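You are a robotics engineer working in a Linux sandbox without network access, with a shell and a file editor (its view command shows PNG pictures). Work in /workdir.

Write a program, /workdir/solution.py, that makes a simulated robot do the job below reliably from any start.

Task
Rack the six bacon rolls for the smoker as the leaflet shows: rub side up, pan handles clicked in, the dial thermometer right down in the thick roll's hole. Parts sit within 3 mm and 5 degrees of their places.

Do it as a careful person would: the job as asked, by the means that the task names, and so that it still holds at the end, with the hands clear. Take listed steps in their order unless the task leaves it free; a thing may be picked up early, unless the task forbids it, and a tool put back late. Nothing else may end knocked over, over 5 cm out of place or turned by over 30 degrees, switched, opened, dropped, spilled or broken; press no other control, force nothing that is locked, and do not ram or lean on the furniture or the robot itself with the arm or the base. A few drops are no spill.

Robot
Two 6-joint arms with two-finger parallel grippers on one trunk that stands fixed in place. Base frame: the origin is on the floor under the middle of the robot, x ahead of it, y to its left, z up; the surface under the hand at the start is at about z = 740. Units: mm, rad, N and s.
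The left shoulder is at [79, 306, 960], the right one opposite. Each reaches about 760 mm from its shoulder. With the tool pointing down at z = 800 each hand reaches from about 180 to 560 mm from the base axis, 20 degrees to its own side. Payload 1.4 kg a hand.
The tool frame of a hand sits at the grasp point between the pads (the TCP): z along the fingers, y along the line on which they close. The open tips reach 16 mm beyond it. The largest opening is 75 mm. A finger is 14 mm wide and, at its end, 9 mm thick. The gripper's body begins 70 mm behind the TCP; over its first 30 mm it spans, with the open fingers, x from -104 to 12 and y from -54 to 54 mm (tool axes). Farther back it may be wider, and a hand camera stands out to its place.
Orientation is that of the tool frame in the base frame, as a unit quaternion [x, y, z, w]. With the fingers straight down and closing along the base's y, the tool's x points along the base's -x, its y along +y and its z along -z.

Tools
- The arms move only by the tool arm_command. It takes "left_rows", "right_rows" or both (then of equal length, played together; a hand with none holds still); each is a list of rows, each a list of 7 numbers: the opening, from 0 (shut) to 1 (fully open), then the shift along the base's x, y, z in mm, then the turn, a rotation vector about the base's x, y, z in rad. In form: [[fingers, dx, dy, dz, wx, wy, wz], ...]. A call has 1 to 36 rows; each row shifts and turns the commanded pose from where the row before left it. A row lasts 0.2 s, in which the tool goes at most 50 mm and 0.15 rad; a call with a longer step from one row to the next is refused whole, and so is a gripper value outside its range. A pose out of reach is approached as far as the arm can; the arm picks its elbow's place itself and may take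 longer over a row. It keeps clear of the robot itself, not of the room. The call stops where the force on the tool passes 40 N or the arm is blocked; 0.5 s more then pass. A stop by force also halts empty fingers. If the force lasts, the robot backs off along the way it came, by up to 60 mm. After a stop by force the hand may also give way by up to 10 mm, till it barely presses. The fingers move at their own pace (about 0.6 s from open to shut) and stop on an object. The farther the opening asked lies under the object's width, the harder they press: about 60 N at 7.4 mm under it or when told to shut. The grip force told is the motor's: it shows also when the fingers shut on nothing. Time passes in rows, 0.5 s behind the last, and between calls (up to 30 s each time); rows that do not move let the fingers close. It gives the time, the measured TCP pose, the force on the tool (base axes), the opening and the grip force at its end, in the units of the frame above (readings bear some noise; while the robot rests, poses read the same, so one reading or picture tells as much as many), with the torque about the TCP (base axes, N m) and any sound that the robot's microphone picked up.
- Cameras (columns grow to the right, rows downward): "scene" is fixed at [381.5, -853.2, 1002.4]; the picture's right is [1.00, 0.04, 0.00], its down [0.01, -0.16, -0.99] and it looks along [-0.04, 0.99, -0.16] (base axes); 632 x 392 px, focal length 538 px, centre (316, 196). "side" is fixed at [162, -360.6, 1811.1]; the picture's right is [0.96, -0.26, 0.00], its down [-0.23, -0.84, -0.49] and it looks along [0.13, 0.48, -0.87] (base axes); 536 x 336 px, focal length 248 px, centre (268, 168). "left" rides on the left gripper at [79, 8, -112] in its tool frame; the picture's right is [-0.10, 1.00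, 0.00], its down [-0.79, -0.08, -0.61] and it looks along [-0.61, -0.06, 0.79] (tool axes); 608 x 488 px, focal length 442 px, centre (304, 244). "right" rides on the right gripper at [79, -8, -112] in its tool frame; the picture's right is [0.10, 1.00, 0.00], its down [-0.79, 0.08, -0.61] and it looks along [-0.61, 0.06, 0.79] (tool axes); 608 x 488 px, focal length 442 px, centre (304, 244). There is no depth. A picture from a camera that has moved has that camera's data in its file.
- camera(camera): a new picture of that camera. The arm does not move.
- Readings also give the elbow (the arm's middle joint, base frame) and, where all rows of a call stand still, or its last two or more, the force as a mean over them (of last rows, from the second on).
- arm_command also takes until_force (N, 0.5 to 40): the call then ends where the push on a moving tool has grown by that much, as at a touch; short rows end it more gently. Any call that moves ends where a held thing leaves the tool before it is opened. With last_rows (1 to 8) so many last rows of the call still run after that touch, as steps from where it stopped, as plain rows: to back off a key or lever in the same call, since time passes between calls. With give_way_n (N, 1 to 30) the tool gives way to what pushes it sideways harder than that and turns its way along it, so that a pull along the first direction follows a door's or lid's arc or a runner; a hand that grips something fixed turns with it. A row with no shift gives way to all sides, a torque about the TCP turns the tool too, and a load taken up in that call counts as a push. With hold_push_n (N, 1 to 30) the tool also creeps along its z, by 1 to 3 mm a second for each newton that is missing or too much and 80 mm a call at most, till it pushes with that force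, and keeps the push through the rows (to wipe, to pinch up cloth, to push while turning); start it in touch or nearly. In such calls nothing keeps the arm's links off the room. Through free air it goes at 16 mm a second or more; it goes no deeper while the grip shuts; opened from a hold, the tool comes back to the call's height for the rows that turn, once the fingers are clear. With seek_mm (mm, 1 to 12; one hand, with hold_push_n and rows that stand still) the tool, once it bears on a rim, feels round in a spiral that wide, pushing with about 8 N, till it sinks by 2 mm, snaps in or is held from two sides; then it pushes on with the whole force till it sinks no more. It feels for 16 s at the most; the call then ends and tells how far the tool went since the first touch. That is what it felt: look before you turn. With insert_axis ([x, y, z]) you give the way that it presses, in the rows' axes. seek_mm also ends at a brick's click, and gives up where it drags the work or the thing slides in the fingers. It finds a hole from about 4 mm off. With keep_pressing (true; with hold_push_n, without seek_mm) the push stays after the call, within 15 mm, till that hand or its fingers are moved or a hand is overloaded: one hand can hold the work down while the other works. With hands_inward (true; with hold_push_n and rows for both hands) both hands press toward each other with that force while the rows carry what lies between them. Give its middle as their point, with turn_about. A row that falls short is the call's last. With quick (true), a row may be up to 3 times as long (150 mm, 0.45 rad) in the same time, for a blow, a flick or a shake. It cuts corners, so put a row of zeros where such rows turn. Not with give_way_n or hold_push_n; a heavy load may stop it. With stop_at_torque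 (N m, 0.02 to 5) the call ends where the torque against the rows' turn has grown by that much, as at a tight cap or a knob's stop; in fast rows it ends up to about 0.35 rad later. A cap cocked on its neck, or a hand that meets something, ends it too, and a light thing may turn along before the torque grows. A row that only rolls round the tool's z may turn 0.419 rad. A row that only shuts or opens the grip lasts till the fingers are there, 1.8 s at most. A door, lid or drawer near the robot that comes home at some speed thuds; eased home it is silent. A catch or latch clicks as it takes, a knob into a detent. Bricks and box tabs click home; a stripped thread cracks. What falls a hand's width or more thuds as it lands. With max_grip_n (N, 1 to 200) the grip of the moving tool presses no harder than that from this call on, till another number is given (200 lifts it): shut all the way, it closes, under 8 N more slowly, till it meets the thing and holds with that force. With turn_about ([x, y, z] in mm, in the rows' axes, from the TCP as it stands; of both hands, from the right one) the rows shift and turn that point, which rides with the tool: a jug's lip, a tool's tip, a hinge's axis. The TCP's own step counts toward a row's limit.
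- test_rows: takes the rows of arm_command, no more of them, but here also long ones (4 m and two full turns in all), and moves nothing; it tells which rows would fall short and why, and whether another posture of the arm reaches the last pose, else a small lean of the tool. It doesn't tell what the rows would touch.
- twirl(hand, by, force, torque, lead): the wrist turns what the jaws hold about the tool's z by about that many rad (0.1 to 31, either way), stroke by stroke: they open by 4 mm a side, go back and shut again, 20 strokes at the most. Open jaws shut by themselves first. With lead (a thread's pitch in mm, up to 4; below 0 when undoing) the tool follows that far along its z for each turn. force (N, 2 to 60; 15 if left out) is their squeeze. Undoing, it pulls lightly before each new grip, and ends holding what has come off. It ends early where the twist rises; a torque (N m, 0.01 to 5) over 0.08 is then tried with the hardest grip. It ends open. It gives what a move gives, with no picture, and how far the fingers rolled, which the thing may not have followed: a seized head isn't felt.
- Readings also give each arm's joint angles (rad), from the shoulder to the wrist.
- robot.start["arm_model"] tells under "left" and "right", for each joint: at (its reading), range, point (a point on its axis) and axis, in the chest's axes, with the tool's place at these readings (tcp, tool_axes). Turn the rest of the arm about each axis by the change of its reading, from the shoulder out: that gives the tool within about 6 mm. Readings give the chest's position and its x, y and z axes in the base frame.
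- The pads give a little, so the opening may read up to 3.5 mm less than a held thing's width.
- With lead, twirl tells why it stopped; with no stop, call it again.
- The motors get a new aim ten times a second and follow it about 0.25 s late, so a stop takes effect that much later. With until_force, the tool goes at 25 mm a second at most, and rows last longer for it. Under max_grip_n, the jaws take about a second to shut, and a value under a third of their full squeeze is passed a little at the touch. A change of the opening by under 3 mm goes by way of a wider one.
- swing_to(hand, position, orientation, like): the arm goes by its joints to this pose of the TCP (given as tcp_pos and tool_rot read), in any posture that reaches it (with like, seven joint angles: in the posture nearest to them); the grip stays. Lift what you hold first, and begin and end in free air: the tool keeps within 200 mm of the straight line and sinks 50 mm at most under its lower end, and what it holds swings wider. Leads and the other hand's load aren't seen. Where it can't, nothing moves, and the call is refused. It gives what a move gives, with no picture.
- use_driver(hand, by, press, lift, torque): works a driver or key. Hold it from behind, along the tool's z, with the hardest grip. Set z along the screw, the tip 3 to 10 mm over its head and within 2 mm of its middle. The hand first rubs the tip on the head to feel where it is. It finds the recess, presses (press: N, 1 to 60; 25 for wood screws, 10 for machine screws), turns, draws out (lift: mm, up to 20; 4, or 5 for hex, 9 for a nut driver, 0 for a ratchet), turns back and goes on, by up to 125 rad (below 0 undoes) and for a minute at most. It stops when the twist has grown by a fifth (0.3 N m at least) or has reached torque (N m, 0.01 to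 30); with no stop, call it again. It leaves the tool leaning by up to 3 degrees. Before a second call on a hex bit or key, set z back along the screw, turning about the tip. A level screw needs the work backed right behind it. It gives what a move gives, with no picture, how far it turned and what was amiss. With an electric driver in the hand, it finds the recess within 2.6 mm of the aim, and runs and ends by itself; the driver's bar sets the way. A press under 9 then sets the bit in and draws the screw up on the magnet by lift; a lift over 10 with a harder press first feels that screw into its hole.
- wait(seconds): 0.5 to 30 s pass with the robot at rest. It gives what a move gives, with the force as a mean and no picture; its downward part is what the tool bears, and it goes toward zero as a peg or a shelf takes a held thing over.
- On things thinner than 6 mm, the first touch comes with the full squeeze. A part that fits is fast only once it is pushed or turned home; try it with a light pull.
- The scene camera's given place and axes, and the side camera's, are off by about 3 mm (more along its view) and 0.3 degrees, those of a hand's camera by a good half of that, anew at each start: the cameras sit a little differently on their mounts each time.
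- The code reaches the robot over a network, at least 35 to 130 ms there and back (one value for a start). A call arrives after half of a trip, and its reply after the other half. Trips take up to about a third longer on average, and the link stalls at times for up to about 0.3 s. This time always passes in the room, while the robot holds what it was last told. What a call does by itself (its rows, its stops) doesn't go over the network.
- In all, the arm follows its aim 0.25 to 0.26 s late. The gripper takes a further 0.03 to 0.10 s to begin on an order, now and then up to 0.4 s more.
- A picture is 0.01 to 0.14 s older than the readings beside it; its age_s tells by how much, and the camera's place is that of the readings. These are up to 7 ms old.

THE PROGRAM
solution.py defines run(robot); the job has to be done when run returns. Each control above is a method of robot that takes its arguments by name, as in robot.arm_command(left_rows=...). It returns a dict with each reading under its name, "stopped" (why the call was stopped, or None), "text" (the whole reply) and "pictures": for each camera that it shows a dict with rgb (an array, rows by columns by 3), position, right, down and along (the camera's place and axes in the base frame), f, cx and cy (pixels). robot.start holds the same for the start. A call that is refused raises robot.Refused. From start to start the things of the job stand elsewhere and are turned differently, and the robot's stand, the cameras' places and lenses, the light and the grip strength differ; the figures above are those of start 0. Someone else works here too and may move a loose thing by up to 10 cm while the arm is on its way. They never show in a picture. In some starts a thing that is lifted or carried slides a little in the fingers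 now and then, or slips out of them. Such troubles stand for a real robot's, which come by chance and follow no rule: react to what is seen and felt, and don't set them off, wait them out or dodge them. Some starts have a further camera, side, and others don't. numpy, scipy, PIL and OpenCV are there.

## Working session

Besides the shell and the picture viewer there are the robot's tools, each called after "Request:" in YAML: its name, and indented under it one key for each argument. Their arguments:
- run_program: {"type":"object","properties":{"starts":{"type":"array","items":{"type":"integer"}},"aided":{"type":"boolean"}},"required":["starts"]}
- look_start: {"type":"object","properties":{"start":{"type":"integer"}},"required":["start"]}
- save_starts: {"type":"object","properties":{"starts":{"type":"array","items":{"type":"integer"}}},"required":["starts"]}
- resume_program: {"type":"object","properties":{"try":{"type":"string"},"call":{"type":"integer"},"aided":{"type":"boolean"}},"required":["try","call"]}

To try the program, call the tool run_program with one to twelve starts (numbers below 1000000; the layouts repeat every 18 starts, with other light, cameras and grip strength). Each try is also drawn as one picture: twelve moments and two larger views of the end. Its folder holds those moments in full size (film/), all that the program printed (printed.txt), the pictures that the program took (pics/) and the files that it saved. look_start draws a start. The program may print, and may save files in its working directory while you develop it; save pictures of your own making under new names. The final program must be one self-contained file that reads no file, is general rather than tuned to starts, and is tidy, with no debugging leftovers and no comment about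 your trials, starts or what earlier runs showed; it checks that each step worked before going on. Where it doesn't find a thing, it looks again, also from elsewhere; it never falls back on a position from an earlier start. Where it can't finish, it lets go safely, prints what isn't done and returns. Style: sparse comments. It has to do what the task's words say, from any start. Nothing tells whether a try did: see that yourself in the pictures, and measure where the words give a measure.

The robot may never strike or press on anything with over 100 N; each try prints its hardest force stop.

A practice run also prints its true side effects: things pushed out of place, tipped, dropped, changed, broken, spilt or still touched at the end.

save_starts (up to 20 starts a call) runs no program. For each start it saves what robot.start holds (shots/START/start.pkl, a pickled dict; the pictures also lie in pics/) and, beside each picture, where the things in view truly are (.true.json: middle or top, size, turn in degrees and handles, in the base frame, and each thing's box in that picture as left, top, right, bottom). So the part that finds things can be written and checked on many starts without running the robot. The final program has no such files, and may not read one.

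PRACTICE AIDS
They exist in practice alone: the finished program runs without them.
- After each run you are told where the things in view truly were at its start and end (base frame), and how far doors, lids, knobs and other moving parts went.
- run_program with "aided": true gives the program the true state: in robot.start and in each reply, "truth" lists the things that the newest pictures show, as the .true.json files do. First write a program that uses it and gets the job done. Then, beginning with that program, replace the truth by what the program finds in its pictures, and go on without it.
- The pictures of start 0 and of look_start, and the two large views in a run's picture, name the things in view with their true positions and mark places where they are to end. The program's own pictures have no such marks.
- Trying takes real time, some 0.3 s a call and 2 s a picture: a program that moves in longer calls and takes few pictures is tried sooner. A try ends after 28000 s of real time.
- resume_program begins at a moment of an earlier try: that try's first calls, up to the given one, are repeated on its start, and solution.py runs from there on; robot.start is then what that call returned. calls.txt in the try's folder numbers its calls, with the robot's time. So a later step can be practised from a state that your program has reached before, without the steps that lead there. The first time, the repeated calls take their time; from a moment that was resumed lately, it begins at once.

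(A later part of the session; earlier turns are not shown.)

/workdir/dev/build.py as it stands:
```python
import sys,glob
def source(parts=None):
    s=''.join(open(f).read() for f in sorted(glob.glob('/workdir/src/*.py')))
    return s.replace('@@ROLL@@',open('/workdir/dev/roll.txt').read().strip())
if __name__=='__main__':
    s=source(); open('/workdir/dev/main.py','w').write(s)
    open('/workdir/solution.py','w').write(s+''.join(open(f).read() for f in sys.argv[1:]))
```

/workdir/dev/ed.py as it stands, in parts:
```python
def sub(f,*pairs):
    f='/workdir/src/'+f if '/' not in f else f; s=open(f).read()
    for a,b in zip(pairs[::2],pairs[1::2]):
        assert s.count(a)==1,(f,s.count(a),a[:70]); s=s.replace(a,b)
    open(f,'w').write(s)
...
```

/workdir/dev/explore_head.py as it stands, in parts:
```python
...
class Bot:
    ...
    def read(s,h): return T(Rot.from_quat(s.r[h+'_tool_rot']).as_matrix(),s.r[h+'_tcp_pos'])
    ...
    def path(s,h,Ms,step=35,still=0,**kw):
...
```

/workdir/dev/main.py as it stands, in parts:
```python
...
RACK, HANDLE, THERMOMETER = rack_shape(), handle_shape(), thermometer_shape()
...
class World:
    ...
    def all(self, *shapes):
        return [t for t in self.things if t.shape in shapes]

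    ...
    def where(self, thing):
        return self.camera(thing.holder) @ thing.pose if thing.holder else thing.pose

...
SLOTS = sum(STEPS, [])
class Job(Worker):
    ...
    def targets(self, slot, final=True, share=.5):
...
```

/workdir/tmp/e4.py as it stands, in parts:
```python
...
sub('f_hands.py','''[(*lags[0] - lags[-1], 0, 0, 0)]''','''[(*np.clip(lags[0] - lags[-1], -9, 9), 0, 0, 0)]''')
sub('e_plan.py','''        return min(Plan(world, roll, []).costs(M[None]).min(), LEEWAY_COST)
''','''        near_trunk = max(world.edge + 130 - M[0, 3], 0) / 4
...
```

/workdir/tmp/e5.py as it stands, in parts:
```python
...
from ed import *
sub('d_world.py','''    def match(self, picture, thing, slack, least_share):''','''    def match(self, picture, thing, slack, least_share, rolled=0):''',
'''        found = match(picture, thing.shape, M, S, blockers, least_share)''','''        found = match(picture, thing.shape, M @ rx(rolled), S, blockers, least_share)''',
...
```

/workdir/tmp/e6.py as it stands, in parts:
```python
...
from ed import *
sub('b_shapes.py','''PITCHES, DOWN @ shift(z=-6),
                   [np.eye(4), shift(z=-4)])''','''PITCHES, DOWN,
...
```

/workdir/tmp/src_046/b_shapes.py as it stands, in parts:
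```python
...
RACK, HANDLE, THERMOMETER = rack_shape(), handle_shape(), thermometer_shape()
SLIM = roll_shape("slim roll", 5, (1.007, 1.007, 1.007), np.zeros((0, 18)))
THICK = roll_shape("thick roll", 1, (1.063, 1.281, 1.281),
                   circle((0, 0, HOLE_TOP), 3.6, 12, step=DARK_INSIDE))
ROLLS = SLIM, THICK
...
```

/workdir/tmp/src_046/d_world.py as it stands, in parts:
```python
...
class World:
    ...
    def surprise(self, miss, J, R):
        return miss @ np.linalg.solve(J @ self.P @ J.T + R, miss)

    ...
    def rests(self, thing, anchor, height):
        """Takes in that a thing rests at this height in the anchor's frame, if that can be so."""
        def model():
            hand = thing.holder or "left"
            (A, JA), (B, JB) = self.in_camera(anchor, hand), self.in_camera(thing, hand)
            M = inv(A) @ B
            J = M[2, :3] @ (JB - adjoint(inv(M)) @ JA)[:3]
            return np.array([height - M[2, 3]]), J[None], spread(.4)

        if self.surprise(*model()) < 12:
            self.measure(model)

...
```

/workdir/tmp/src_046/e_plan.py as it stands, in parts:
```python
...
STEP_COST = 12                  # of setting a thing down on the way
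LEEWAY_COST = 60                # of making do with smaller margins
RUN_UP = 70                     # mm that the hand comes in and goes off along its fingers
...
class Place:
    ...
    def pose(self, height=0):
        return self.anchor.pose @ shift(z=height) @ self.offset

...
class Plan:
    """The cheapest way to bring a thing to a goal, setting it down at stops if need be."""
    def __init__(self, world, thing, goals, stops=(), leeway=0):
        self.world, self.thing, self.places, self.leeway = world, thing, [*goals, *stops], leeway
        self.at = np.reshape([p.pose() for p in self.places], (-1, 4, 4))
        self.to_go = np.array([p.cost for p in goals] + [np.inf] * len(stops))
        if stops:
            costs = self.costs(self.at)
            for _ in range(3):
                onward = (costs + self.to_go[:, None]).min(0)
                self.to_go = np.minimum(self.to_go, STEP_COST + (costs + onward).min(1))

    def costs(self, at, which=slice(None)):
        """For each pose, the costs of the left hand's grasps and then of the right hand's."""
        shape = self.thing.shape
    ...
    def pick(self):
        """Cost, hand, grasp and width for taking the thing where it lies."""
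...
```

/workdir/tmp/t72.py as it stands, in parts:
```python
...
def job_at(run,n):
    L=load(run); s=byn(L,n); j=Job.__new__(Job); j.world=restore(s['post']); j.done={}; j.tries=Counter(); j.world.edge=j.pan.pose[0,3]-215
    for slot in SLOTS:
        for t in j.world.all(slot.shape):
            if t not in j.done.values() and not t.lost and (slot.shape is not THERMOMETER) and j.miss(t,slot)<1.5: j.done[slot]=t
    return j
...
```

```bash
cd /workdir && python - <<'E'
import sys; sys.path.insert(0,'dev')
from ed import *
sub('d_world.py','if self.surprise(*model()) < 12:','if self.surprise(*model()) < (40 if thing.shape in ROLLS else 12):')
sub('b_shapes.py','(1.063, 1.281, 1.281)','(1.067, 1.286, 1.286)','(1.007, 1.007, 1.007)','(1.009, 1.009, 1.009)')
E
grep -A14 -E "^PUT rack0" runs/046_start425/notes.txt | grep -E "PUT|=>|MISHAP" | head; for r in 424 425; do grep -B9 "is gone" runs/046_start$r/notes.txt | cut -c1-200; done; cat dev/rackshift.py | head -5
```

```text
PUT rack0 w=56.7 final=False at [454.3  39.  744.1] z=[-0.0, 0.34, -0.94] intool [ 4.5 -0.4 20.7]
  => off [ 0.8 -2.5  0.9  0.3  0.2 -0.2]
PUT rack0 w=56.7 final=True at [576.2  38.1 743.9] z=[-0.01, -0.43, -0.9] intool [-6.2 -1.8 21.7]
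PUT rack0 w=53.4 final=True at [576.   39.8 743.9] z=[-0.04, -0.53, -0.85] intool [-9.5 -0.6 28.3]
PUT rack0 w=57.0 final=True at [577.3  38.2 743.9] z=[0.0, -0.65, -0.76] intool [ 8.  -0.7 20.8]
  => off [ 0.7  0.3  0.  -0.1  0.  -0.2]
 #58 r 0.1s pan 1.00/0.0, rack0 0.91/0.4 (-0.5,-0.6,1.1;0,0)
     m#59 [ 0.2 -0.6  1.3 -0.  -0.2  0.1] F [2.6, 1.1, -0.7]
 #60 r 0.1s pan 0.99/0.0, rack0 0.91/0.4 (-0.5,-0.6,1.1;0,0)
 #63 r 0.1s pan 0.96/0.2, rack0 0.96/0.6 (0.3,-1.6,1.3;0,0)
  => off [-1.9  0.2  0.1 -0.2 -0.3  0.1]
WORK_ON near rack
PICK rack1 right w=58 at [ 269.1 -277.   750.1] z=[-0.0, -0.0, -1.0] y=[-1.0, -0.04, 0.0]
 #65 r 0.1s pan 0.85/0.1, rack1 0.94/0.6
 #67 r 0.2s rack1!! 0.40/0.5** (-69.1,-13.8,0.7;-1,0)
MISHAP the rack is gone
  => off [ 0.9 -0.   0.2  0.5 -0.1  0.2]
INSPECT far right roll
 #366 l 0.7s pan 0.93/0.8**, slim2 0.89/1.0, slim3 0.88/1.0, slim4 0.91/1.0, meatB 0.98/0.4, ther 0.92/0.3 (1.0,1.3,0.1;0,0), rack0 0.96/0.4, rack1 0.96/0.6, handle1 0.94/0.4, rackB 0.97/0.3
 #369 r 0.8s pan 0.92/0.5, slim0 0.81/1.0, slim1 0.82/1.0, slim2 0.76/0.6**, slim3 0.85/1.0, slim4 0.82/0.6, meatB 0.97/0.6, ther 0.92/0.7 (1.0,1.4,0.2;0,0), rack0 0.95/0.2, rack1 0.97/0.5
WORK_ON thick roll
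PICK thick left w=55 at [589.1 486.4 769.8] z=[0.04, 0.6, -0.8] y=[-1.0, 0.06, 0.0]
 #372 l 0.4s thick 0.77/1.0** (0.3,1.6,0.1;-0,-1), meatB 1.00/0.1
 #376 l 0.4s thick 0.69/1.0** (0.3,1.6,0.0;-0,-1)
 #378 l 0.6s 
MISHAP the thick roll is gone
"""estimated offsets of the racks in the pan, whenever they change"""
import sys; sys.path.insert(0,'/workdir/dev')
from replay import *
for d in sorted(sum([glob.glob(f'/workdir/runs/{r}*') for r in sys.argv[1:]],[])):
    L=pickle.load(open(d+'/log.pkl','rb')); last={}; out=[]
```

```bash
cd /workdir && grep -n -A6 "^def gap" src/a_base.py; cat tmp/t72.py | head -30; python - <<'E'
import sys; sys.path.insert(0,'dev')
from ed import *
sub('e_plan.py','''        self.to_go = np.array([p.cost for p in goals] + [np.inf] * len(stops))
''','''        self.to_go = np.array([p.cost for p in goals] + [np.inf] * len(stops))
        if thing.shape is RACK:
            self.to_go += TURN_COST * (self.at[:, :3, 0] @ world.where(thing)[:3, 0] < 0)
''','''LEEWAY_COST = 60 ''','''TURN_COST = 8                   # of turning a rack end for end
LEEWAY_COST = 60 ''')
E
head -12 src/e_plan.py
```

```text
100:def gap(A, B):
101-    """Distance and angle between two poses."""
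102-    v = untwist(inv(A) @ B)
103-    return norm(v[..., :3]), norm(v[..., 3:])
104-
105-
106-def norm(v):
import sys; sys.path.insert(0,'dev')
from replay import *
def job_at(run,n):
    L=load(run); s=byn(L,n); j=Job.__new__(Job); j.world=restore(s['post']); j.done={}; j.tries=Counter(); j.world.edge=j.pan.pose[0,3]-215
    for slot in SLOTS:
        for t in j.world.all(slot.shape):
            if t not in j.done.values() and not t.lost and (slot.shape is not THERMOMETER) and j.miss(t,slot)<1.5: j.done[slot]=t
    return j
if __name__=='__main__':
  j=job_at('041_start301',203); slot=SLOTS[2]; print([s.name for s in j.done])
  for t in j.world.all(SLIM):
    t0=time.process_time(); d=Plan(j.world,t,j.targets(slot)).pick()[0]; r=j.plan(t,slot,Plan.pick)
    print(t.pose[:3,3],d,r[:2],(t.pose@r[2])[:3,2] if r[1] else '',round(time.process_time()-t0,1))


# ---------------------------------------------------------------- planning

STEP_COST = 12                  # of setting a thing down on the way
TURN_COST = 8                   # of turning a rack end for end
LEEWAY_COST = 60                # of making do with smaller margins
RUN_UP = 70                     # mm that the hand comes in and goes off along its fingers


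@dataclass(eq=False)
class Place:
```

```bash
cd /workdir && python - <<'E'
import sys; sys.path.insert(0,'dev')
from ed import *
sub('e_plan.py','''        if thing.shape is RACK:
            self.to_go += TURN_COST * (self.at[:, :3, 0] @ world.where(thing)[:3, 0] < 0)
''','','''                self.to_go = np.minimum(self.to_go, STEP_COST + (costs + onward).min(1))
''','''                self.to_go = np.minimum(self.to_go, STEP_COST + (costs + onward).min(1))
        if thing.shape is RACK:
            self.to_go += TURN_COST * (self.at[:, :3, 0] @ world.where(thing)[:3, 0] < 0)
''')
E
cat > tmp/t90.py <<'E'
import sys,re; sys.path.insert(0,'dev'); sys.path.insert(0,'tmp')
from t72 import *
for d in sorted(glob.glob('runs/04[36]_*')):
    run=os.path.basename(d); txt=open(d+'/notes.txt').read(); n=int(re.findall(r' #(\d+) [lr]',txt[:txt.index('WORK_ON far rack')])[-1])
    j=job_at(run,n); out=[]
    for slot in SLOTS[:2]:
        for t in j.world.all(RACK):
            c=[Plan(j.world,t,[p]).pick()[0]-8*(p.pose()[:3,0]@t.pose[:3,0]<0) for p in sorted(j.targets(slot),key=lambda p:-p.pose()[:3,0]@t.pose[:3,0])]
            out.append('%.0f/%.0f'%tuple(c))
    print(int(run[-3:])%18,out)
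E
python tmp/t90.py
```

```text
4 ['2/2', '2/2', '2/2', '2/2']
5 ['2/2', '2/2', '2/2', '2/2']
6 ['5/inf', '4/inf', '2/2', '2/3']
7 ['2/2', '2/2', '2/2', '2/2']
8 ['4/4', '4/4', '2/2', '2/2']
9 ['4/4', '4/4', '2/2', '2/2']
10 ['2/2', '2/2', '2/2', '2/2']
11 ['inf/inf', 'inf/inf', '3/3', '3/3']
12 ['2/2', '2/2', '2/2', '2/2']
13 ['2/2', '2/2', '2/2', '2/2']
14 ['5/6', '6/10', '2/2', '2/2']
15 ['2/2', '2/2', '2/2', '2/2']
6 ['4/inf', '4/inf', '2/2', '2/3']
7 ['2/2', '2/2', '2/2', '2/2']
8 ['4/4', '4/4', '2/2', '2/2']
9 ['4/4', '4/4', '2/2', '2/2']
10 ['2/2', '2/2', '2/2', '2/2']
11 ['inf/inf', 'inf/inf', '3/3', '3/3']
12 ['2/2', '2/2', '2/2', '2/2']
13 ['2/2', '2/2', '2/2', '2/2']
14 ['5/7', '5/11', '2/2', '2/2']
15 ['2/2', '2/2', '2/2', '2/2']
16 ['inf/inf', 'inf/inf', '4/4', '4/4']
17 ['3/3', '3/3', '2/2', '2/2']
```

```bash
cd /workdir && awk 'length>100' src/*.py; python dev/build.py dev/tail.py; rm -rf tmp/src_047; cp -r src tmp/src_047
```

```text
(no output)
```

Request:
run_program:
  starts: [432,433,434,435,436,437,438,439,443,444,447,448]
  aided: true

```text
start 432: the program ran to its end; ended at 609 s after 342 calls; force stops 0; side effects: none; picture: runs/047_start432/film.png
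truly, at the start (base frame, mm): blue drip pan middle [415.0, 92.0, 755.0], turned -90.0 degrees; wire cradle rack middle [322.0, -240.0, 763.0], turned -89.0 degrees; wire cradle rack middle [460.0, -237.0, 763.0], turned -89.0 degrees; slim bacon roll middle [339.0, 527.0, 766.0], turned -10.0 degrees; slim bacon roll middle [328.0, 392.0, 768.0], turned -93.0 degrees; slim bacon roll middle [331.0, 310.0, 768.0], turned -89.0 degrees; slim bacon roll middle [465.0, 310.0, 768.0], turned -92.0 degrees; slim bacon roll middle [467.0, 389.0, 768.0], turned -87.0 degrees; thick bacon roll middle [541.0, 547.0, 767.0], turned -78.0 degrees; dial meat thermometer middle [565.0, 302.0, 798.0], turned -90.0 degrees; red pan handle middle [555.0, -160.0, 795.0], turned 1.0 degrees; red pan handle middle [558.0, -310.0, 795.0], turned 1.0 degrees; white meat board middle [430.0, 392.0, 780.0], turned -90.0 degrees; rack board middle [420.0, -238.0, 758.0], turned -89.0 degrees; smoker lid middle [11.0, 899.0, 872.0], turned to -0.0 degrees (shut 0.0, open 102.0)
truly, at the end (base frame, mm): blue drip pan middle [415.0, 92.0, 755.0], turned -90.0 degrees; wire cradle rack middle [353.0, 92.0, 757.0], turned -90.0 degrees; wire cradle rack middle [475.0, 91.0, 757.0], turned -90.0 degrees; slim bacon roll middle [354.0, 170.0, 776.0], turned -90.0 degrees; slim bacon roll middle [354.0, 14.0, 776.0], turned -90.0 degrees; slim bacon roll middle [475.0, 91.0, 776.0], turned -90.0 degrees; slim bacon roll middle [477.0, 14.0, 776.0], turned -90.0 degrees; slim bacon roll middle [476.0, 168.0, 776.0], turned -90.0 degrees; thick bacon roll middle [354.0, 92.0, 781.0], turned -90.0 degrees; dial meat thermometer middle [353.0, 93.0, 810.0], turned -46.0 degrees; red pan handle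 middle [415.0, 231.0, 789.0], turned 90.0 degrees; red pan handle middle [415.0, -47.0, 789.0], turned 90.0 degrees; white meat board middle [430.0, 392.0, 780.0], turned -90.0 degrees; rack board middle [420.0, -238.0, 758.0], turned -89.0 degrees
truly, parts that move: smoker lid turns from 0 (shut) to 102 (open) degrees: -0 at the start, -0 to -0 on the way, -0 at the end
thick roll: the hand met something
thick roll: it does not sit right

start 433: the program ran to its end; ended at 631 s after 370 calls; force stops 0; side effects: none; picture: runs/047_start433/film.png
truly, at the start (base frame, mm): blue drip pan middle [415.0, 42.0, 755.0], turned -90.0 degrees; wire cradle rack middle [327.0, -275.0, 763.0], turned -90.0 degrees; wire cradle rack middle [465.0, -274.0, 763.0], turned -90.0 degrees; slim bacon roll middle [295.0, 459.0, 768.0], turned -79.0 degrees; slim bacon roll middle [328.0, 342.0, 768.0], turned -93.0 degrees; slim bacon roll middle [331.0, 260.0, 768.0], turned -89.0 degrees; slim bacon roll middle [465.0, 260.0, 768.0], turned -92.0 degrees; slim bacon roll middle [467.0, 339.0, 768.0], turned -87.0 degrees; thick bacon roll middle [488.0, 501.0, 767.0], turned -64.0 degrees; dial meat thermometer middle [565.0, 252.0, 798.0], turned -90.0 degrees; red pan handle middle [561.0, -198.0, 795.0], turned 0.0 degrees; red pan handle middle [562.0, -348.0, 795.0], turned 0.0 degrees; white meat board middle [430.0, 342.0, 780.0], turned -90.0 degrees; rack board middle [425.0, -274.0, 758.0], turned -90.0 degrees
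truly, at the end (base frame, mm): blue drip pan middle [415.0, 42.0, 755.0], turned -90.0 degrees; wire cradle rack middle [355.0, 43.0, 757.0], turned -90.0 degrees; wire cradle rack middle [475.0, 41.0, 757.0], turned -90.0 degrees; slim bacon roll middle [354.0, 119.0, 776.0], turned -90.0 degrees; slim bacon roll middle [355.0, -36.0, 776.0], turned -90.0 degrees; slim bacon roll middle [475.0, 41.0, 776.0], turned -90.0 degrees; slim bacon roll middle [476.0, -36.0, 776.0], turned -90.0 degrees; slim bacon roll middle [475.0, 119.0, 776.0], turned -90.0 degrees; thick bacon roll middle [354.0, 42.0, 781.0], turned -91.0 degrees; dial meat thermometer middle [353.0, 43.0, 810.0], turned -41.0 degrees; red pan handle middle [415.0, -97.0, 789.0], turned 90.0 degrees; red pan handle middle [415.0, 181.0, 789.0], turned 91.0 degrees; white meat board middle [430.0, 342.0, 780.0], turned -90.0 degrees; rack board middle [425.0, -274.0, 758.0], turned -90.0 degrees
truly, parts that move: brown takeout box front wall turns from 90 (shut) to 0 (open) degrees: 0 at the start, 0 to 0 on the way, 0 at the end
near right roll: it does not sit right
near left roll: it does not sit right

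start 434: the program ran to its end; ended at 1056 s after 616 calls; force stops 0; side effects: none; picture: runs/047_start434/film.png
truly, at the start (base frame, mm): blue drip pan middle [365.0, 42.0, 755.0], turned -90.0 degrees; wire cradle rack middle [278.0, -297.0, 763.0], turned -90.0 degrees; wire cradle rack middle [416.0, -296.0, 763.0], turned -90.0 degrees; slim bacon roll middle [265.0, 459.0, 768.0], turned -144.0 degrees; slim bacon roll middle [280.0, 342.0, 768.0], turned -93.0 degrees; slim bacon roll middle [283.0, 260.0, 768.0], turned -89.0 degrees; slim bacon roll middle [417.0, 261.0, 768.0], turned -92.0 degrees; slim bacon roll middle [419.0, 340.0, 768.0], turned -87.0 degrees; thick bacon roll middle [463.0, 483.0, 770.0], turned -174.0 degrees; dial meat thermometer middle [517.0, 253.0, 798.0], turned -90.0 degrees; red pan handle middle [512.0, -220.0, 795.0], turned 0.0 degrees; red pan handle middle [513.0, -370.0, 795.0], turned 0.0 degrees; white meat board middle [382.0, 343.0, 780.0], turned -90.0 degrees; rack board middle [376.0, -296.0, 758.0], turned -90.0 degrees
truly, at the end (base frame, mm): blue drip pan middle [365.0, 42.0, 755.0], turned -90.0 degrees; wire cradle rack middle [425.0, 42.0, 757.0], turned -90.0 degrees; wire cradle rack middle [306.0, 43.0, 757.0], turned -90.0 degrees; slim bacon roll middle [305.0, 121.0, 776.0], turned -90.0 degrees; slim bacon roll middle [305.0, -36.0, 776.0], turned -90.0 degrees; slim bacon roll middle [427.0, -34.0, 776.0], turned -90.0 degrees; slim bacon roll middle [426.0, 42.0, 776.0], turned -90.0 degrees; slim bacon roll middle [427.0, 119.0, 776.0], turned -90.0 degrees; thick bacon roll middle [305.0, 43.0, 781.0], turned -90.0 degrees; dial meat thermometer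 middle [303.0, 44.0, 810.0], turned -44.0 degrees; red pan handle middle [365.0, 181.0, 789.0], turned 90.0 degrees; red pan handle middle [365.0, -97.0, 789.0], turned -90.0 degrees; white meat board middle [382.0, 343.0, 780.0], turned -90.0 degrees; rack board middle [376.0, -296.0, 758.0], turned -90.0 degrees
truly, parts that move: smoker lid turns from 0 (shut) to 102 (open) degrees: -0 at the start, -0 to -0 on the way, -0 at the end; brown takeout box right inner wall turns from 90 (shut) to 0 (open) degrees: 0 at the start, 0 to 0 on the way, 0 at the end; brown takeout box right outer wall turns from 90 (shut) to 0 (open) degrees: 0 at the start, 0 to 0 on the way, 0 at the end; brown takeout box front wall turns from 90 (shut) to 0 (open) degrees: 0 at the start, 0 to 0 on the way, 0 at the end; brown takeout box left front ear turns from 90 (shut) to 0 (open) degrees: -0 at the start, -0 to -0 on the way, -0 at the end
far rack: it does not sit right
far right roll: it does not sit right
far middle roll: it does not sit right
far middle roll: it does not sit right
far left roll: it does not sit right
thick roll: it does not sit right
far rack: it is out of place

start 435: the program ran to its end; ended at 572 s after 306 calls; force stops 0; side effects: none; picture: runs/047_start435/film.png
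truly, at the start (base frame, mm): blue drip pan middle [315.0, 42.0, 755.0], turned -90.0 degrees; wire cradle rack middle [230.0, -267.0, 763.0], turned -89.0 degrees; wire cradle rack middle [368.0, -265.0, 763.0], turned -89.0 degrees; slim bacon roll middle [229.0, 455.0, 768.0], turned -12.0 degrees; slim bacon roll middle [208.0, 348.0, 768.0], turned -95.0 degrees; slim bacon roll middle [208.0, 266.0, 768.0], turned -91.0 degrees; slim bacon roll middle [342.0, 262.0, 768.0], turned -94.0 degrees; slim bacon roll middle [347.0, 341.0, 768.0], turned -89.0 degrees; thick bacon roll middle [353.0, 423.0, 773.0], turned -93.0 degrees; dial meat thermometer middle [442.0, 250.0, 798.0], turned -92.0 degrees; red pan handle middle [463.0, -189.0, 795.0], turned 1.0 degrees; red pan handle middle [465.0, -339.0, 795.0], turned 1.0 degrees; white meat board middle [310.0, 345.0, 780.0], turned -92.0 degrees; rack board middle [328.0, -266.0, 758.0], turned -89.0 degrees
truly, at the end (base frame, mm): blue drip pan middle [315.0, 42.0, 755.0], turned -90.0 degrees; wire cradle rack middle [255.0, 42.0, 757.0], turned -90.0 degrees; wire cradle rack middle [376.0, 42.0, 757.0], turned -90.0 degrees; slim bacon roll middle [254.0, 120.0, 776.0], turned -90.0 degrees; slim bacon roll middle [255.0, -36.0, 776.0], turned -90.0 degrees; slim bacon roll middle [376.0, 120.0, 776.0], turned -90.0 degrees; slim bacon roll middle [376.0, -35.0, 776.0], turned -90.0 degrees; slim bacon roll middle [375.0, 43.0, 776.0], turned -90.0 degrees; thick bacon roll middle [254.0, 41.0, 781.0], turned -90.0 degrees; dial meat thermometer middle [253.0, 42.0, 810.0], turned 161.0 degrees; red pan handle middle [315.0, 181.0, 789.0], turned -90.0 degrees; red pan handle middle [315.0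, -97.0, 789.0], turned -90.0 degrees; white meat board middle [310.0, 345.0, 780.0], turned -92.0 degrees; rack board middle [328.0, -266.0, 758.0], turned -89.0 degrees
truly, parts that move: brown takeout box right front ear turns from 90 (shut) to 0 (open) degrees: -0 at the start, -0 to -0 on the way, -0 at the end; brown takeout box front wall turns from 90 (shut) to 0 (open) degrees: 0 at the start, 0 to 0 on the way, 0 at the end
near right roll: it does not sit right

start 436: the program ran to its end; ended at 567 s after 303 calls; force stops 0; side effects: none; picture: runs/047_start436/film.png
truly, at the start (base frame, mm): blue drip pan middle [365.0, 42.0, 755.0], turned -90.0 degrees; wire cradle rack middle [279.0, -311.0, 763.0], turned -89.0 degrees; wire cradle rack middle [417.0, -308.0, 763.0], turned -89.0 degrees; slim bacon roll middle [285.0, 416.0, 768.0], turned -70.0 degrees; slim bacon roll middle [276.0, 342.0, 768.0], turned -92.0 degrees; slim bacon roll middle [281.0, 260.0, 768.0], turned -88.0 degrees; slim bacon roll middle [415.0, 262.0, 768.0], turned -91.0 degrees; slim bacon roll middle [415.0, 341.0, 768.0], turned -86.0 degrees; thick bacon roll middle [417.0, 424.0, 773.0], turned -90.0 degrees; dial meat thermometer middle [515.0, 256.0, 798.0], turned -89.0 degrees; red pan handle middle [511.0, -230.0, 795.0], turned 1.0 degrees; red pan handle middle [515.0, -380.0, 795.0], turned 1.0 degrees; rack board middle [377.0, -309.0, 758.0], turned -89.0 degrees; white meat board middle [378.0, 344.0, 780.0], turned -89.0 degrees
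truly, at the end (base frame, mm): blue drip pan middle [365.0, 42.0, 755.0], turned -90.0 degrees; wire cradle rack middle [305.0, 42.0, 757.0], turned -90.0 degrees; wire cradle rack middle [425.0, 41.0, 757.0], turned -90.0 degrees; slim bacon roll middle [304.0, -35.0, 776.0], turned -89.0 degrees; slim bacon roll middle [425.0, 121.0, 776.0], turned -89.0 degrees; slim bacon roll middle [425.0, -36.0, 776.0], turned -89.0 degrees; slim bacon roll middle [305.0, 119.0, 776.0], turned -90.0 degrees; slim bacon roll middle [424.0, 41.0, 776.0], turned -90.0 degrees; thick bacon roll middle [304.0, 42.0, 781.0], turned -90.0 degrees; dial meat thermometer middle [303.0, 41.0, 810.0], turned 165.0 degrees; red pan handle middle [365.0, 181.0, 789.0], turned 90.0 degrees; red pan handle middle [365.0, -97.0, 789.0], turned -91.0 degrees; white meat board middle [378.0, 344.0, 780.0], turned -89.0 degrees; rack board middle [377.0, -309.0, 758.0], turned -89.0 degrees
far right roll: the slim roll is gone

start 437: the program ran to its end; ended at 675 s after 366 calls; force stops 0; side effects: none; picture: runs/047_start437/film.png
truly, at the start (base frame, mm): blue drip pan middle [365.0, -58.0, 755.0], turned -90.0 degrees; wire cradle rack middle [279.0, -406.0, 763.0], turned -88.0 degrees; wire cradle rack middle [416.0, -401.0, 763.0], turned -88.0 degrees; slim bacon roll middle [298.0, 426.0, 764.0], turned -43.0 degrees; slim bacon roll middle [306.0, 281.0, 768.0], turned -93.0 degrees; slim bacon roll middle [308.0, 199.0, 768.0], turned -89.0 degrees; slim bacon roll middle [442.0, 198.0, 768.0], turned -92.0 degrees; slim bacon roll middle [445.0, 277.0, 768.0], turned -87.0 degrees; thick bacon roll middle [493.0, 426.0, 769.0], turned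 125.0 degrees; dial meat thermometer middle [542.0, 189.0, 798.0], turned -90.0 degrees; red pan handle middle [510.0, -323.0, 795.0], turned 2.0 degrees; red pan handle middle [515.0, -473.0, 795.0], turned 2.0 degrees; rack board middle [376.0, -403.0, 758.0], turned -88.0 degrees; white meat board middle [408.0, 280.0, 780.0], turned -90.0 degrees
truly, at the end (base frame, mm): blue drip pan middle [365.0, -58.0, 755.0], turned -90.0 degrees; wire cradle rack middle [303.0, -59.0, 757.0], turned -90.0 degrees; wire cradle rack middle [424.0, -59.0, 757.0], turned -90.0 degrees; slim bacon roll middle [304.0, 20.0, 776.0], turned -90.0 degrees; slim bacon roll middle [424.0, 20.0, 776.0], turned -90.0 degrees; slim bacon roll middle [424.0, -59.0, 776.0], turned -90.0 degrees; slim bacon roll middle [424.0, -136.0, 776.0], turned -89.0 degrees; slim bacon roll middle [304.0, -137.0, 776.0], turned -90.0 degrees; thick bacon roll middle [304.0, -59.0, 781.0], turned -90.0 degrees; dial meat thermometer middle [303.0, -58.0, 810.0], turned -75.0 degrees; red pan handle middle [365.0, 81.0, 789.0], turned -90.0 degrees; red pan handle middle [365.0, -197.0, 789.0], turned -90.0 degrees; rack board middle [376.0, -403.0, 758.0], turned -88.0 degrees; white meat board middle [408.0, 280.0, 780.0], turned -90.0 degrees
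near rack: the rack has moved
near right roll: it does not sit right
thick roll: it does not sit right

start 438: the program ran to its end; ended at 572 s after 325 calls; force stops 0; side effects: none; picture: runs/047_start438/film.png
truly, at the start (base frame, mm): blue drip pan middle [415.0, 92.0, 755.0], turned -90.0 degrees; wire cradle rack middle [319.0, -214.0, 763.0], turned -94.0 degrees; wire cradle rack middle [457.0, -223.0, 763.0], turned -94.0 degrees; slim bacon roll middle [330.0, 492.0, 768.0], turned -91.0 degrees; slim bacon roll middle [324.0, 410.0, 768.0], turned -96.0 degrees; slim bacon roll middle [323.0, 328.0, 768.0], turned -92.0 degrees; slim bacon roll middle [457.0, 322.0, 768.0], turned -95.0 degrees; slim bacon roll middle [463.0, 401.0, 768.0], turned -90.0 degrees; thick bacon roll middle [518.0, 523.0, 773.0], turned -4.0 degrees; dial meat thermometer middle [557.0, 310.0, 798.0], turned -93.0 degrees; red pan handle middle [558.0, -154.0, 795.0], turned -4.0 degrees; red pan handle middle [548.0, -304.0, 795.0], turned -4.0 degrees; white meat board middle [426.0, 406.0, 780.0], turned -93.0 degrees; rack board middle [417.0, -220.0, 758.0], turned -94.0 degrees
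truly, at the end (base frame, mm): blue drip pan middle [415.0, 92.0, 755.0], turned -90.0 degrees; wire cradle rack middle [475.0, 91.0, 757.0], turned -90.0 degrees; wire cradle rack middle [354.0, 93.0, 757.0], turned -90.0 degrees; slim bacon roll middle [355.0, 170.0, 776.0], turned -90.0 degrees; slim bacon roll middle [354.0, 15.0, 776.0], turned -89.0 degrees; slim bacon roll middle [475.0, 91.0, 776.0], turned -90.0 degrees; slim bacon roll middle [475.0, 14.0, 776.0], turned -89.0 degrees; slim bacon roll middle [475.0, 170.0, 776.0], turned -90.0 degrees; thick bacon roll middle [354.0, 91.0, 781.0], turned -90.0 degrees; dial meat thermometer middle [353.0, 90.0, 810.0], turned -45.0 degrees; red pan handle middle [415.0, 231.0, 789.0], turned 90.0 degrees; red pan handle middle [415.0, -47.0, 789.0], turned 90.0 degrees; white meat board middle [426.0, 406.0, 780.0], turned -93.0 degrees; rack board middle [417.0, -220.0, 758.0], turned -94.0 degrees
far rack: the rack slipped out
thick roll: it is out of place

start 439: the program ran to its end; ended at 669 s after 369 calls; force stops 0; side effects: none; picture: runs/047_start439/film.png
truly, at the start (base frame, mm): blue drip pan middle [365.0, -58.0, 755.0], turned -90.0 degrees; wire cradle rack middle [271.0, -401.0, 763.0], turned -90.0 degrees; wire cradle rack middle [409.0, -401.0, 763.0], turned -90.0 degrees; slim bacon roll middle [279.0, 406.0, 766.0], turned -179.0 degrees; slim bacon roll middle [262.0, 268.0, 768.0], turned -91.0 degrees; slim bacon roll middle [268.0, 186.0, 768.0], turned -87.0 degrees; slim bacon roll middle [402.0, 191.0, 768.0], turned -90.0 degrees; slim bacon roll middle [401.0, 270.0, 768.0], turned -85.0 degrees; thick bacon roll middle [401.0,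 353.0, 773.0], turned -89.0 degrees; dial meat thermometer middle [502.0, 187.0, 798.0], turned -88.0 degrees; red pan handle middle [506.0, -327.0, 795.0], turned 0.0 degrees; red pan handle middle [505.0, -477.0, 795.0], turned 0.0 degrees; rack board middle [369.0, -401.0, 758.0], turned -90.0 degrees; white meat board middle [364.0, 272.0, 780.0], turned -88.0 degrees
truly, at the end (base frame, mm): blue drip pan middle [365.0, -58.0, 755.0], turned -90.0 degrees; wire cradle rack middle [305.0, -58.0, 757.0], turned -90.0 degrees; wire cradle rack middle [425.0, -58.0, 757.0], turned -90.0 degrees; slim bacon roll middle [305.0, 21.0, 776.0], turned -90.0 degrees; slim bacon roll middle [305.0, -136.0, 776.0], turned -90.0 degrees; slim bacon roll middle [426.0, -137.0, 776.0], turned -90.0 degrees; slim bacon roll middle [426.0, -58.0, 776.0], turned -90.0 degrees; slim bacon roll middle [425.0, 19.0, 776.0], turned -90.0 degrees; thick bacon roll middle [305.0, -59.0, 781.0], turned -90.0 degrees; dial meat thermometer middle [305.0, -58.0, 810.0], turned -75.0 degrees; red pan handle middle [365.0, 81.0, 789.0], turned -90.0 degrees; red pan handle middle [365.0, -197.0, 789.0], turned 90.0 degrees; rack board middle [369.0, -401.0, 758.0], turned -90.0 degrees; white meat board middle [364.0, 272.0, 780.0], turned -88.0 degrees
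far right roll: it does not sit right
near right roll: it does not sit right
thick roll: it is out of place

start 443: the program ran to its end; ended at 701 s after 391 calls; force stops 0; side effects: none; picture: runs/047_start443/film.png
truly, at the start (base frame, mm): blue drip pan middle [515.0, 42.0, 755.0], turned -90.0 degrees; wire cradle rack middle [413.0, -287.0, 763.0], turned -89.0 degrees; wire cradle rack middle [550.0, -285.0, 763.0], turned -89.0 degrees; slim bacon roll middle [391.0, 451.0, 768.0], turned -63.0 degrees; slim bacon roll middle [425.0, 338.0, 768.0], turned -91.0 degrees; slim bacon roll middle [431.0, 256.0, 768.0], turned -87.0 degrees; slim bacon roll middle [565.0, 262.0, 768.0], turned -90.0 degrees; slim bacon roll middle [564.0, 341.0, 768.0], turned -85.0 degrees; thick bacon roll middle [582.0, 487.0, 770.0], turned -3.0 degrees; dial meat thermometer middle [665.0, 258.0, 798.0], turned -88.0 degrees; red pan handle middle [645.0, -208.0, 795.0], turned 1.0 degrees; red pan handle middle [648.0, -358.0, 795.0], turned 1.0 degrees; rack board middle [510.0, -285.0, 758.0], turned -89.0 degrees; white meat board middle [527.0, 342.0, 780.0], turned -88.0 degrees
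truly, at the end (base frame, mm): blue drip pan middle [515.0, 42.0, 755.0], turned -90.0 degrees; wire cradle rack middle [455.0, 43.0, 757.0], turned -90.0 degrees; wire cradle rack middle [574.0, 42.0, 757.0], turned -90.0 degrees; slim bacon roll middle [456.0, 120.0, 776.0], turned -90.0 degrees; slim bacon roll middle [455.0, -35.0, 776.0], turned -90.0 degrees; slim bacon roll middle [575.0, 43.0, 776.0], turned -90.0 degrees; slim bacon roll middle [576.0, -36.0, 776.0], turned -90.0 degrees; slim bacon roll middle [574.0, 119.0, 776.0], turned -90.0 degrees; thick bacon roll middle [454.0, 43.0, 781.0], turned -90.0 degrees; dial meat thermometer middle [453.0, 42.0, 810.0], turned 165.0 degrees; red pan handle middle [515.0, -97.0, 789.0], turned -90.0 degrees; red pan handle middle [515.0, 181.0, 789.0], turned 90.0 degrees; white meat board middle [527.0, 342.0, 780.0], turned -88.0 degrees; rack board middle [511.0, -285.0, 758.0], turned -89.0 degrees
far right roll: it does not sit right
thick roll: the thick roll is gone
thick roll: the thick roll is gone

start 444: the program ran to its end; ended at 675 s after 370 calls; force stops 0; side effects: none; picture: runs/047_start444/film.png
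truly, at the start (base frame, mm): blue drip pan middle [415.0, -8.0, 755.0], turned -90.0 degrees; wire cradle rack middle [334.0, -313.0, 763.0], turned -90.0 degrees; wire cradle rack middle [472.0, -312.0, 763.0], turned -90.0 degrees; slim bacon roll middle [347.0, 488.0, 760.0], turned -12.0 degrees; slim bacon roll middle [321.0, 313.0, 768.0], turned -91.0 degrees; slim bacon roll middle [327.0, 231.0, 768.0], turned -87.0 degrees; slim bacon roll middle [461.0, 236.0, 768.0], turned -90.0 degrees; slim bacon roll middle [460.0, 315.0, 768.0], turned -85.0 degrees; thick bacon roll middle [527.0, 493.0, 767.0], turned 83.0 degrees; dial meat thermometer middle [561.0, 232.0, 798.0], turned -88.0 degrees; red pan handle middle [568.0, -237.0, 795.0], turned 0.0 degrees; red pan handle middle [568.0, -387.0, 795.0], turned 0.0 degrees; rack board middle [432.0, -312.0, 758.0], turned -90.0 degrees; white meat board middle [423.0, 317.0, 780.0], turned -88.0 degrees
truly, at the end (base frame, mm): blue drip pan middle [415.0, -8.0, 755.0], turned -90.0 degrees; wire cradle rack middle [354.0, -7.0, 757.0], turned -90.0 degrees; wire cradle rack middle [474.0, -7.0, 757.0], turned -90.0 degrees; slim bacon roll middle [354.0, 71.0, 776.0], turned -90.0 degrees; slim bacon roll middle [354.0, -85.0, 776.0], turned -90.0 degrees; slim bacon roll middle [475.0, -85.0, 776.0], turned -90.0 degrees; slim bacon roll middle [474.0, -8.0, 776.0], turned -90.0 degrees; slim bacon roll middle [474.0, 71.0, 776.0], turned -90.0 degrees; thick bacon roll middle [354.0, -8.0, 781.0], turned -90.0 degrees; dial meat thermometer middle [353.0, -6.0, 810.0], turned -58.0 degrees; red pan handle middle [415.0, 131.0, 789.0], turned 90.0 degrees; red pan handle middle [415.0, -147.0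, 789.0], turned -90.0 degrees; rack board middle [432.0, -312.0, 758.0], turned -90.0 degrees; white meat board middle [423.0, 317.0, 780.0], turned -88.0 degrees
truly, parts that move: brown takeout box right inner wall turns from 90 (shut) to 0 (open) degrees: 0 at the start, 0 to 0 on the way, 0 at the end; brown takeout box right front ear turns from 90 (shut) to 0 (open) degrees: -0 at the start, -0 to -0 on the way, -0 at the end; brown takeout box front wall turns from 90 (shut) to 0 (open) degrees: 0 at the start, 0 to 0 on the way, 0 at the end; brown takeout box left front ear turns from 90 (shut) to 0 (open) degrees: -0 at the start, -0 to -0 on the way, -0 at the end; brown takeout box left inner wall turns from 90 (shut) to 0 (open) degrees: 0 at the start, 0 to 0 on the way, 0 at the end; smoker lid turns from 0 (shut) to 102 (open) degrees: -0 at the start, -0 to -0 on the way, -0 at the end
far rack: the rack slipped out
near right roll: the slim roll slipped out

start 447: the program ran to its end; ended at 916 s after 382 calls; force stops 0; side effects: none; picture: runs/047_start447/film.png
truly, at the start (base frame, mm): blue drip pan middle [415.0, -8.0, 755.0], turned -90.0 degrees; wire cradle rack middle [320.0, -324.0, 763.0], turned -91.0 degrees; wire cradle rack middle [458.0, -328.0, 763.0], turned -91.0 degrees; slim bacon roll middle [361.0, 416.0, 768.0], turned 19.0 degrees; slim bacon roll middle [316.0, 317.0, 768.0], turned -98.0 degrees; slim bacon roll middle [312.0, 235.0, 768.0], turned -94.0 degrees; slim bacon roll middle [446.0, 224.0, 768.0], turned -97.0 degrees; slim bacon roll middle [454.0, 302.0, 768.0], turned -92.0 degrees; thick bacon roll middle [502.0, 415.0, 773.0], turned 132.0 degrees; dial meat thermometer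 middle [552.0, 178.0, 765.0], turned 86.0 degrees; red pan handle middle [556.0, -255.0, 795.0], turned -1.0 degrees; red pan handle middle [552.0, -405.0, 795.0], turned -1.0 degrees; white meat board middle [418.0, 308.0, 780.0], turned -95.0 degrees; rack board middle [418.0, -327.0, 758.0], turned -91.0 degrees; leaflet middle [714.0, 82.0, 873.0], turned -93.0 degrees
truly, at the end (base frame, mm): blue drip pan middle [415.0, -8.0, 755.0], turned -90.0 degrees; wire cradle rack middle [354.0, -6.0, 757.0], turned -90.0 degrees; wire cradle rack middle [474.0, -7.0, 757.0], turned -90.0 degrees; slim bacon roll middle [355.0, 71.0, 776.0], turned -90.0 degrees; slim bacon roll middle [354.0, -85.0, 776.0], turned -90.0 degrees; slim bacon roll middle [475.0, -6.0, 776.0], turned -90.0 degrees; slim bacon roll middle [475.0, -85.0, 776.0], turned -90.0 degrees; slim bacon roll middle [475.0, 71.0, 776.0], turned -90.0 degrees; thick bacon roll middle [354.0, -7.0, 781.0], turned -90.0 degrees; dial meat thermometer middle [353.0, -6.0, 810.0], turned -7.0 degrees; red pan handle middle [415.0, 131.0, 789.0], turned 90.0 degrees; red pan handle middle [415.0, -147.0, 789.0], turned -90.0 degrees; rack board middle [418.0, -327.0, 758.0], turned -91.0 degrees; white meat board middle [417.0, 308.0, 780.0], turned -95.0 degrees
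truly, parts that move: brown takeout box right inner wall turns from 90 (shut) to 0 (open) degrees: 0 at the start, 0 to 0 on the way, 0 at the end; brown takeout box front wall turns from 90 (shut) to 0 (open) degrees: 0 at the start, 0 to 0 on the way, 0 at the end; brown takeout box right front ear turns from 90 (shut) to 0 (open) degrees: -0 at the start, -0 to -0 on the way, -0 at the end; brown takeout box left front ear turns from 90 (shut) to 0 (open) degrees: -0 at the start, -0 to -0 on the way, -0 at the end

start 448: the program ran to its end; ended at 909 s after 503 calls; force stops 0; side effects: none; picture: runs/047_start448/film.png
truly, at the start (base frame, mm): blue drip pan middle [515.0, 92.0, 755.0], turned -90.0 degrees; wire cradle rack middle [415.0, -264.0, 763.0], turned -89.0 degrees; wire cradle rack middle [553.0, -262.0, 763.0], turned -89.0 degrees; slim bacon roll middle [397.0, 522.0, 767.0], turned 160.0 degrees; slim bacon roll middle [413.0, 392.0, 768.0], turned -90.0 degrees; slim bacon roll middle [420.0, 311.0, 768.0], turned -86.0 degrees; slim bacon roll middle [554.0, 317.0, 768.0], turned -89.0 degrees; slim bacon roll middle [552.0, 396.0, 768.0], turned -84.0 degrees; thick bacon roll middle [619.0, 575.0, 767.0], turned -103.0 degrees; dial meat thermometer middle [654.0, 314.0, 798.0], turned -87.0 degrees; red pan handle middle [647.0, -185.0, 795.0], turned 1.0 degrees; red pan handle middle [650.0, -335.0, 795.0], turned 1.0 degrees; white meat board middle [515.0, 397.0, 780.0], turned -87.0 degrees; rack board middle [513.0, -262.0, 758.0], turned -89.0 degrees
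truly, at the end (base frame, mm): blue drip pan middle [515.0, 92.0, 755.0], turned -90.0 degrees; wire cradle rack middle [455.0, 92.0, 757.0], turned -90.0 degrees; wire cradle rack middle [574.0, 91.0, 757.0], turned -90.0 degrees; slim bacon roll middle [455.0, 170.0, 776.0], turned -90.0 degrees; slim bacon roll middle [574.0, 91.0, 776.0], turned -91.0 degrees; slim bacon roll middle [574.0, 15.0, 776.0], turned -90.0 degrees; slim bacon roll middle [575.0, 169.0, 776.0], turned -90.0 degrees; slim bacon roll middle [455.0, 14.0, 776.0], turned -90.0 degrees; thick bacon roll middle [454.0, 93.0, 781.0], turned -89.0 degrees; dial meat thermometer middle [453.0, 91.0, 810.0], turned 173.0 degrees; red pan handle middle [515.0, -47.0, 789.0], turned 89.0 degrees; red pan handle middle [515.0, 231.0, 789.0], turned 90.0 degrees; white meat board middle [515.0, 397.0, 780.0], turned -87.0 degrees; rack board middle [513.0, -262.0, 758.0], turned -89.0 degrees
truly, parts that move: smoker lid turns from 0 (shut) to 102 (open) degrees: -0 at the start, -0 to -0 on the way, -0 at the end
far rack: the rack slipped out
far right roll: the slim roll slipped out
near left roll: the slim roll slipped out
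```

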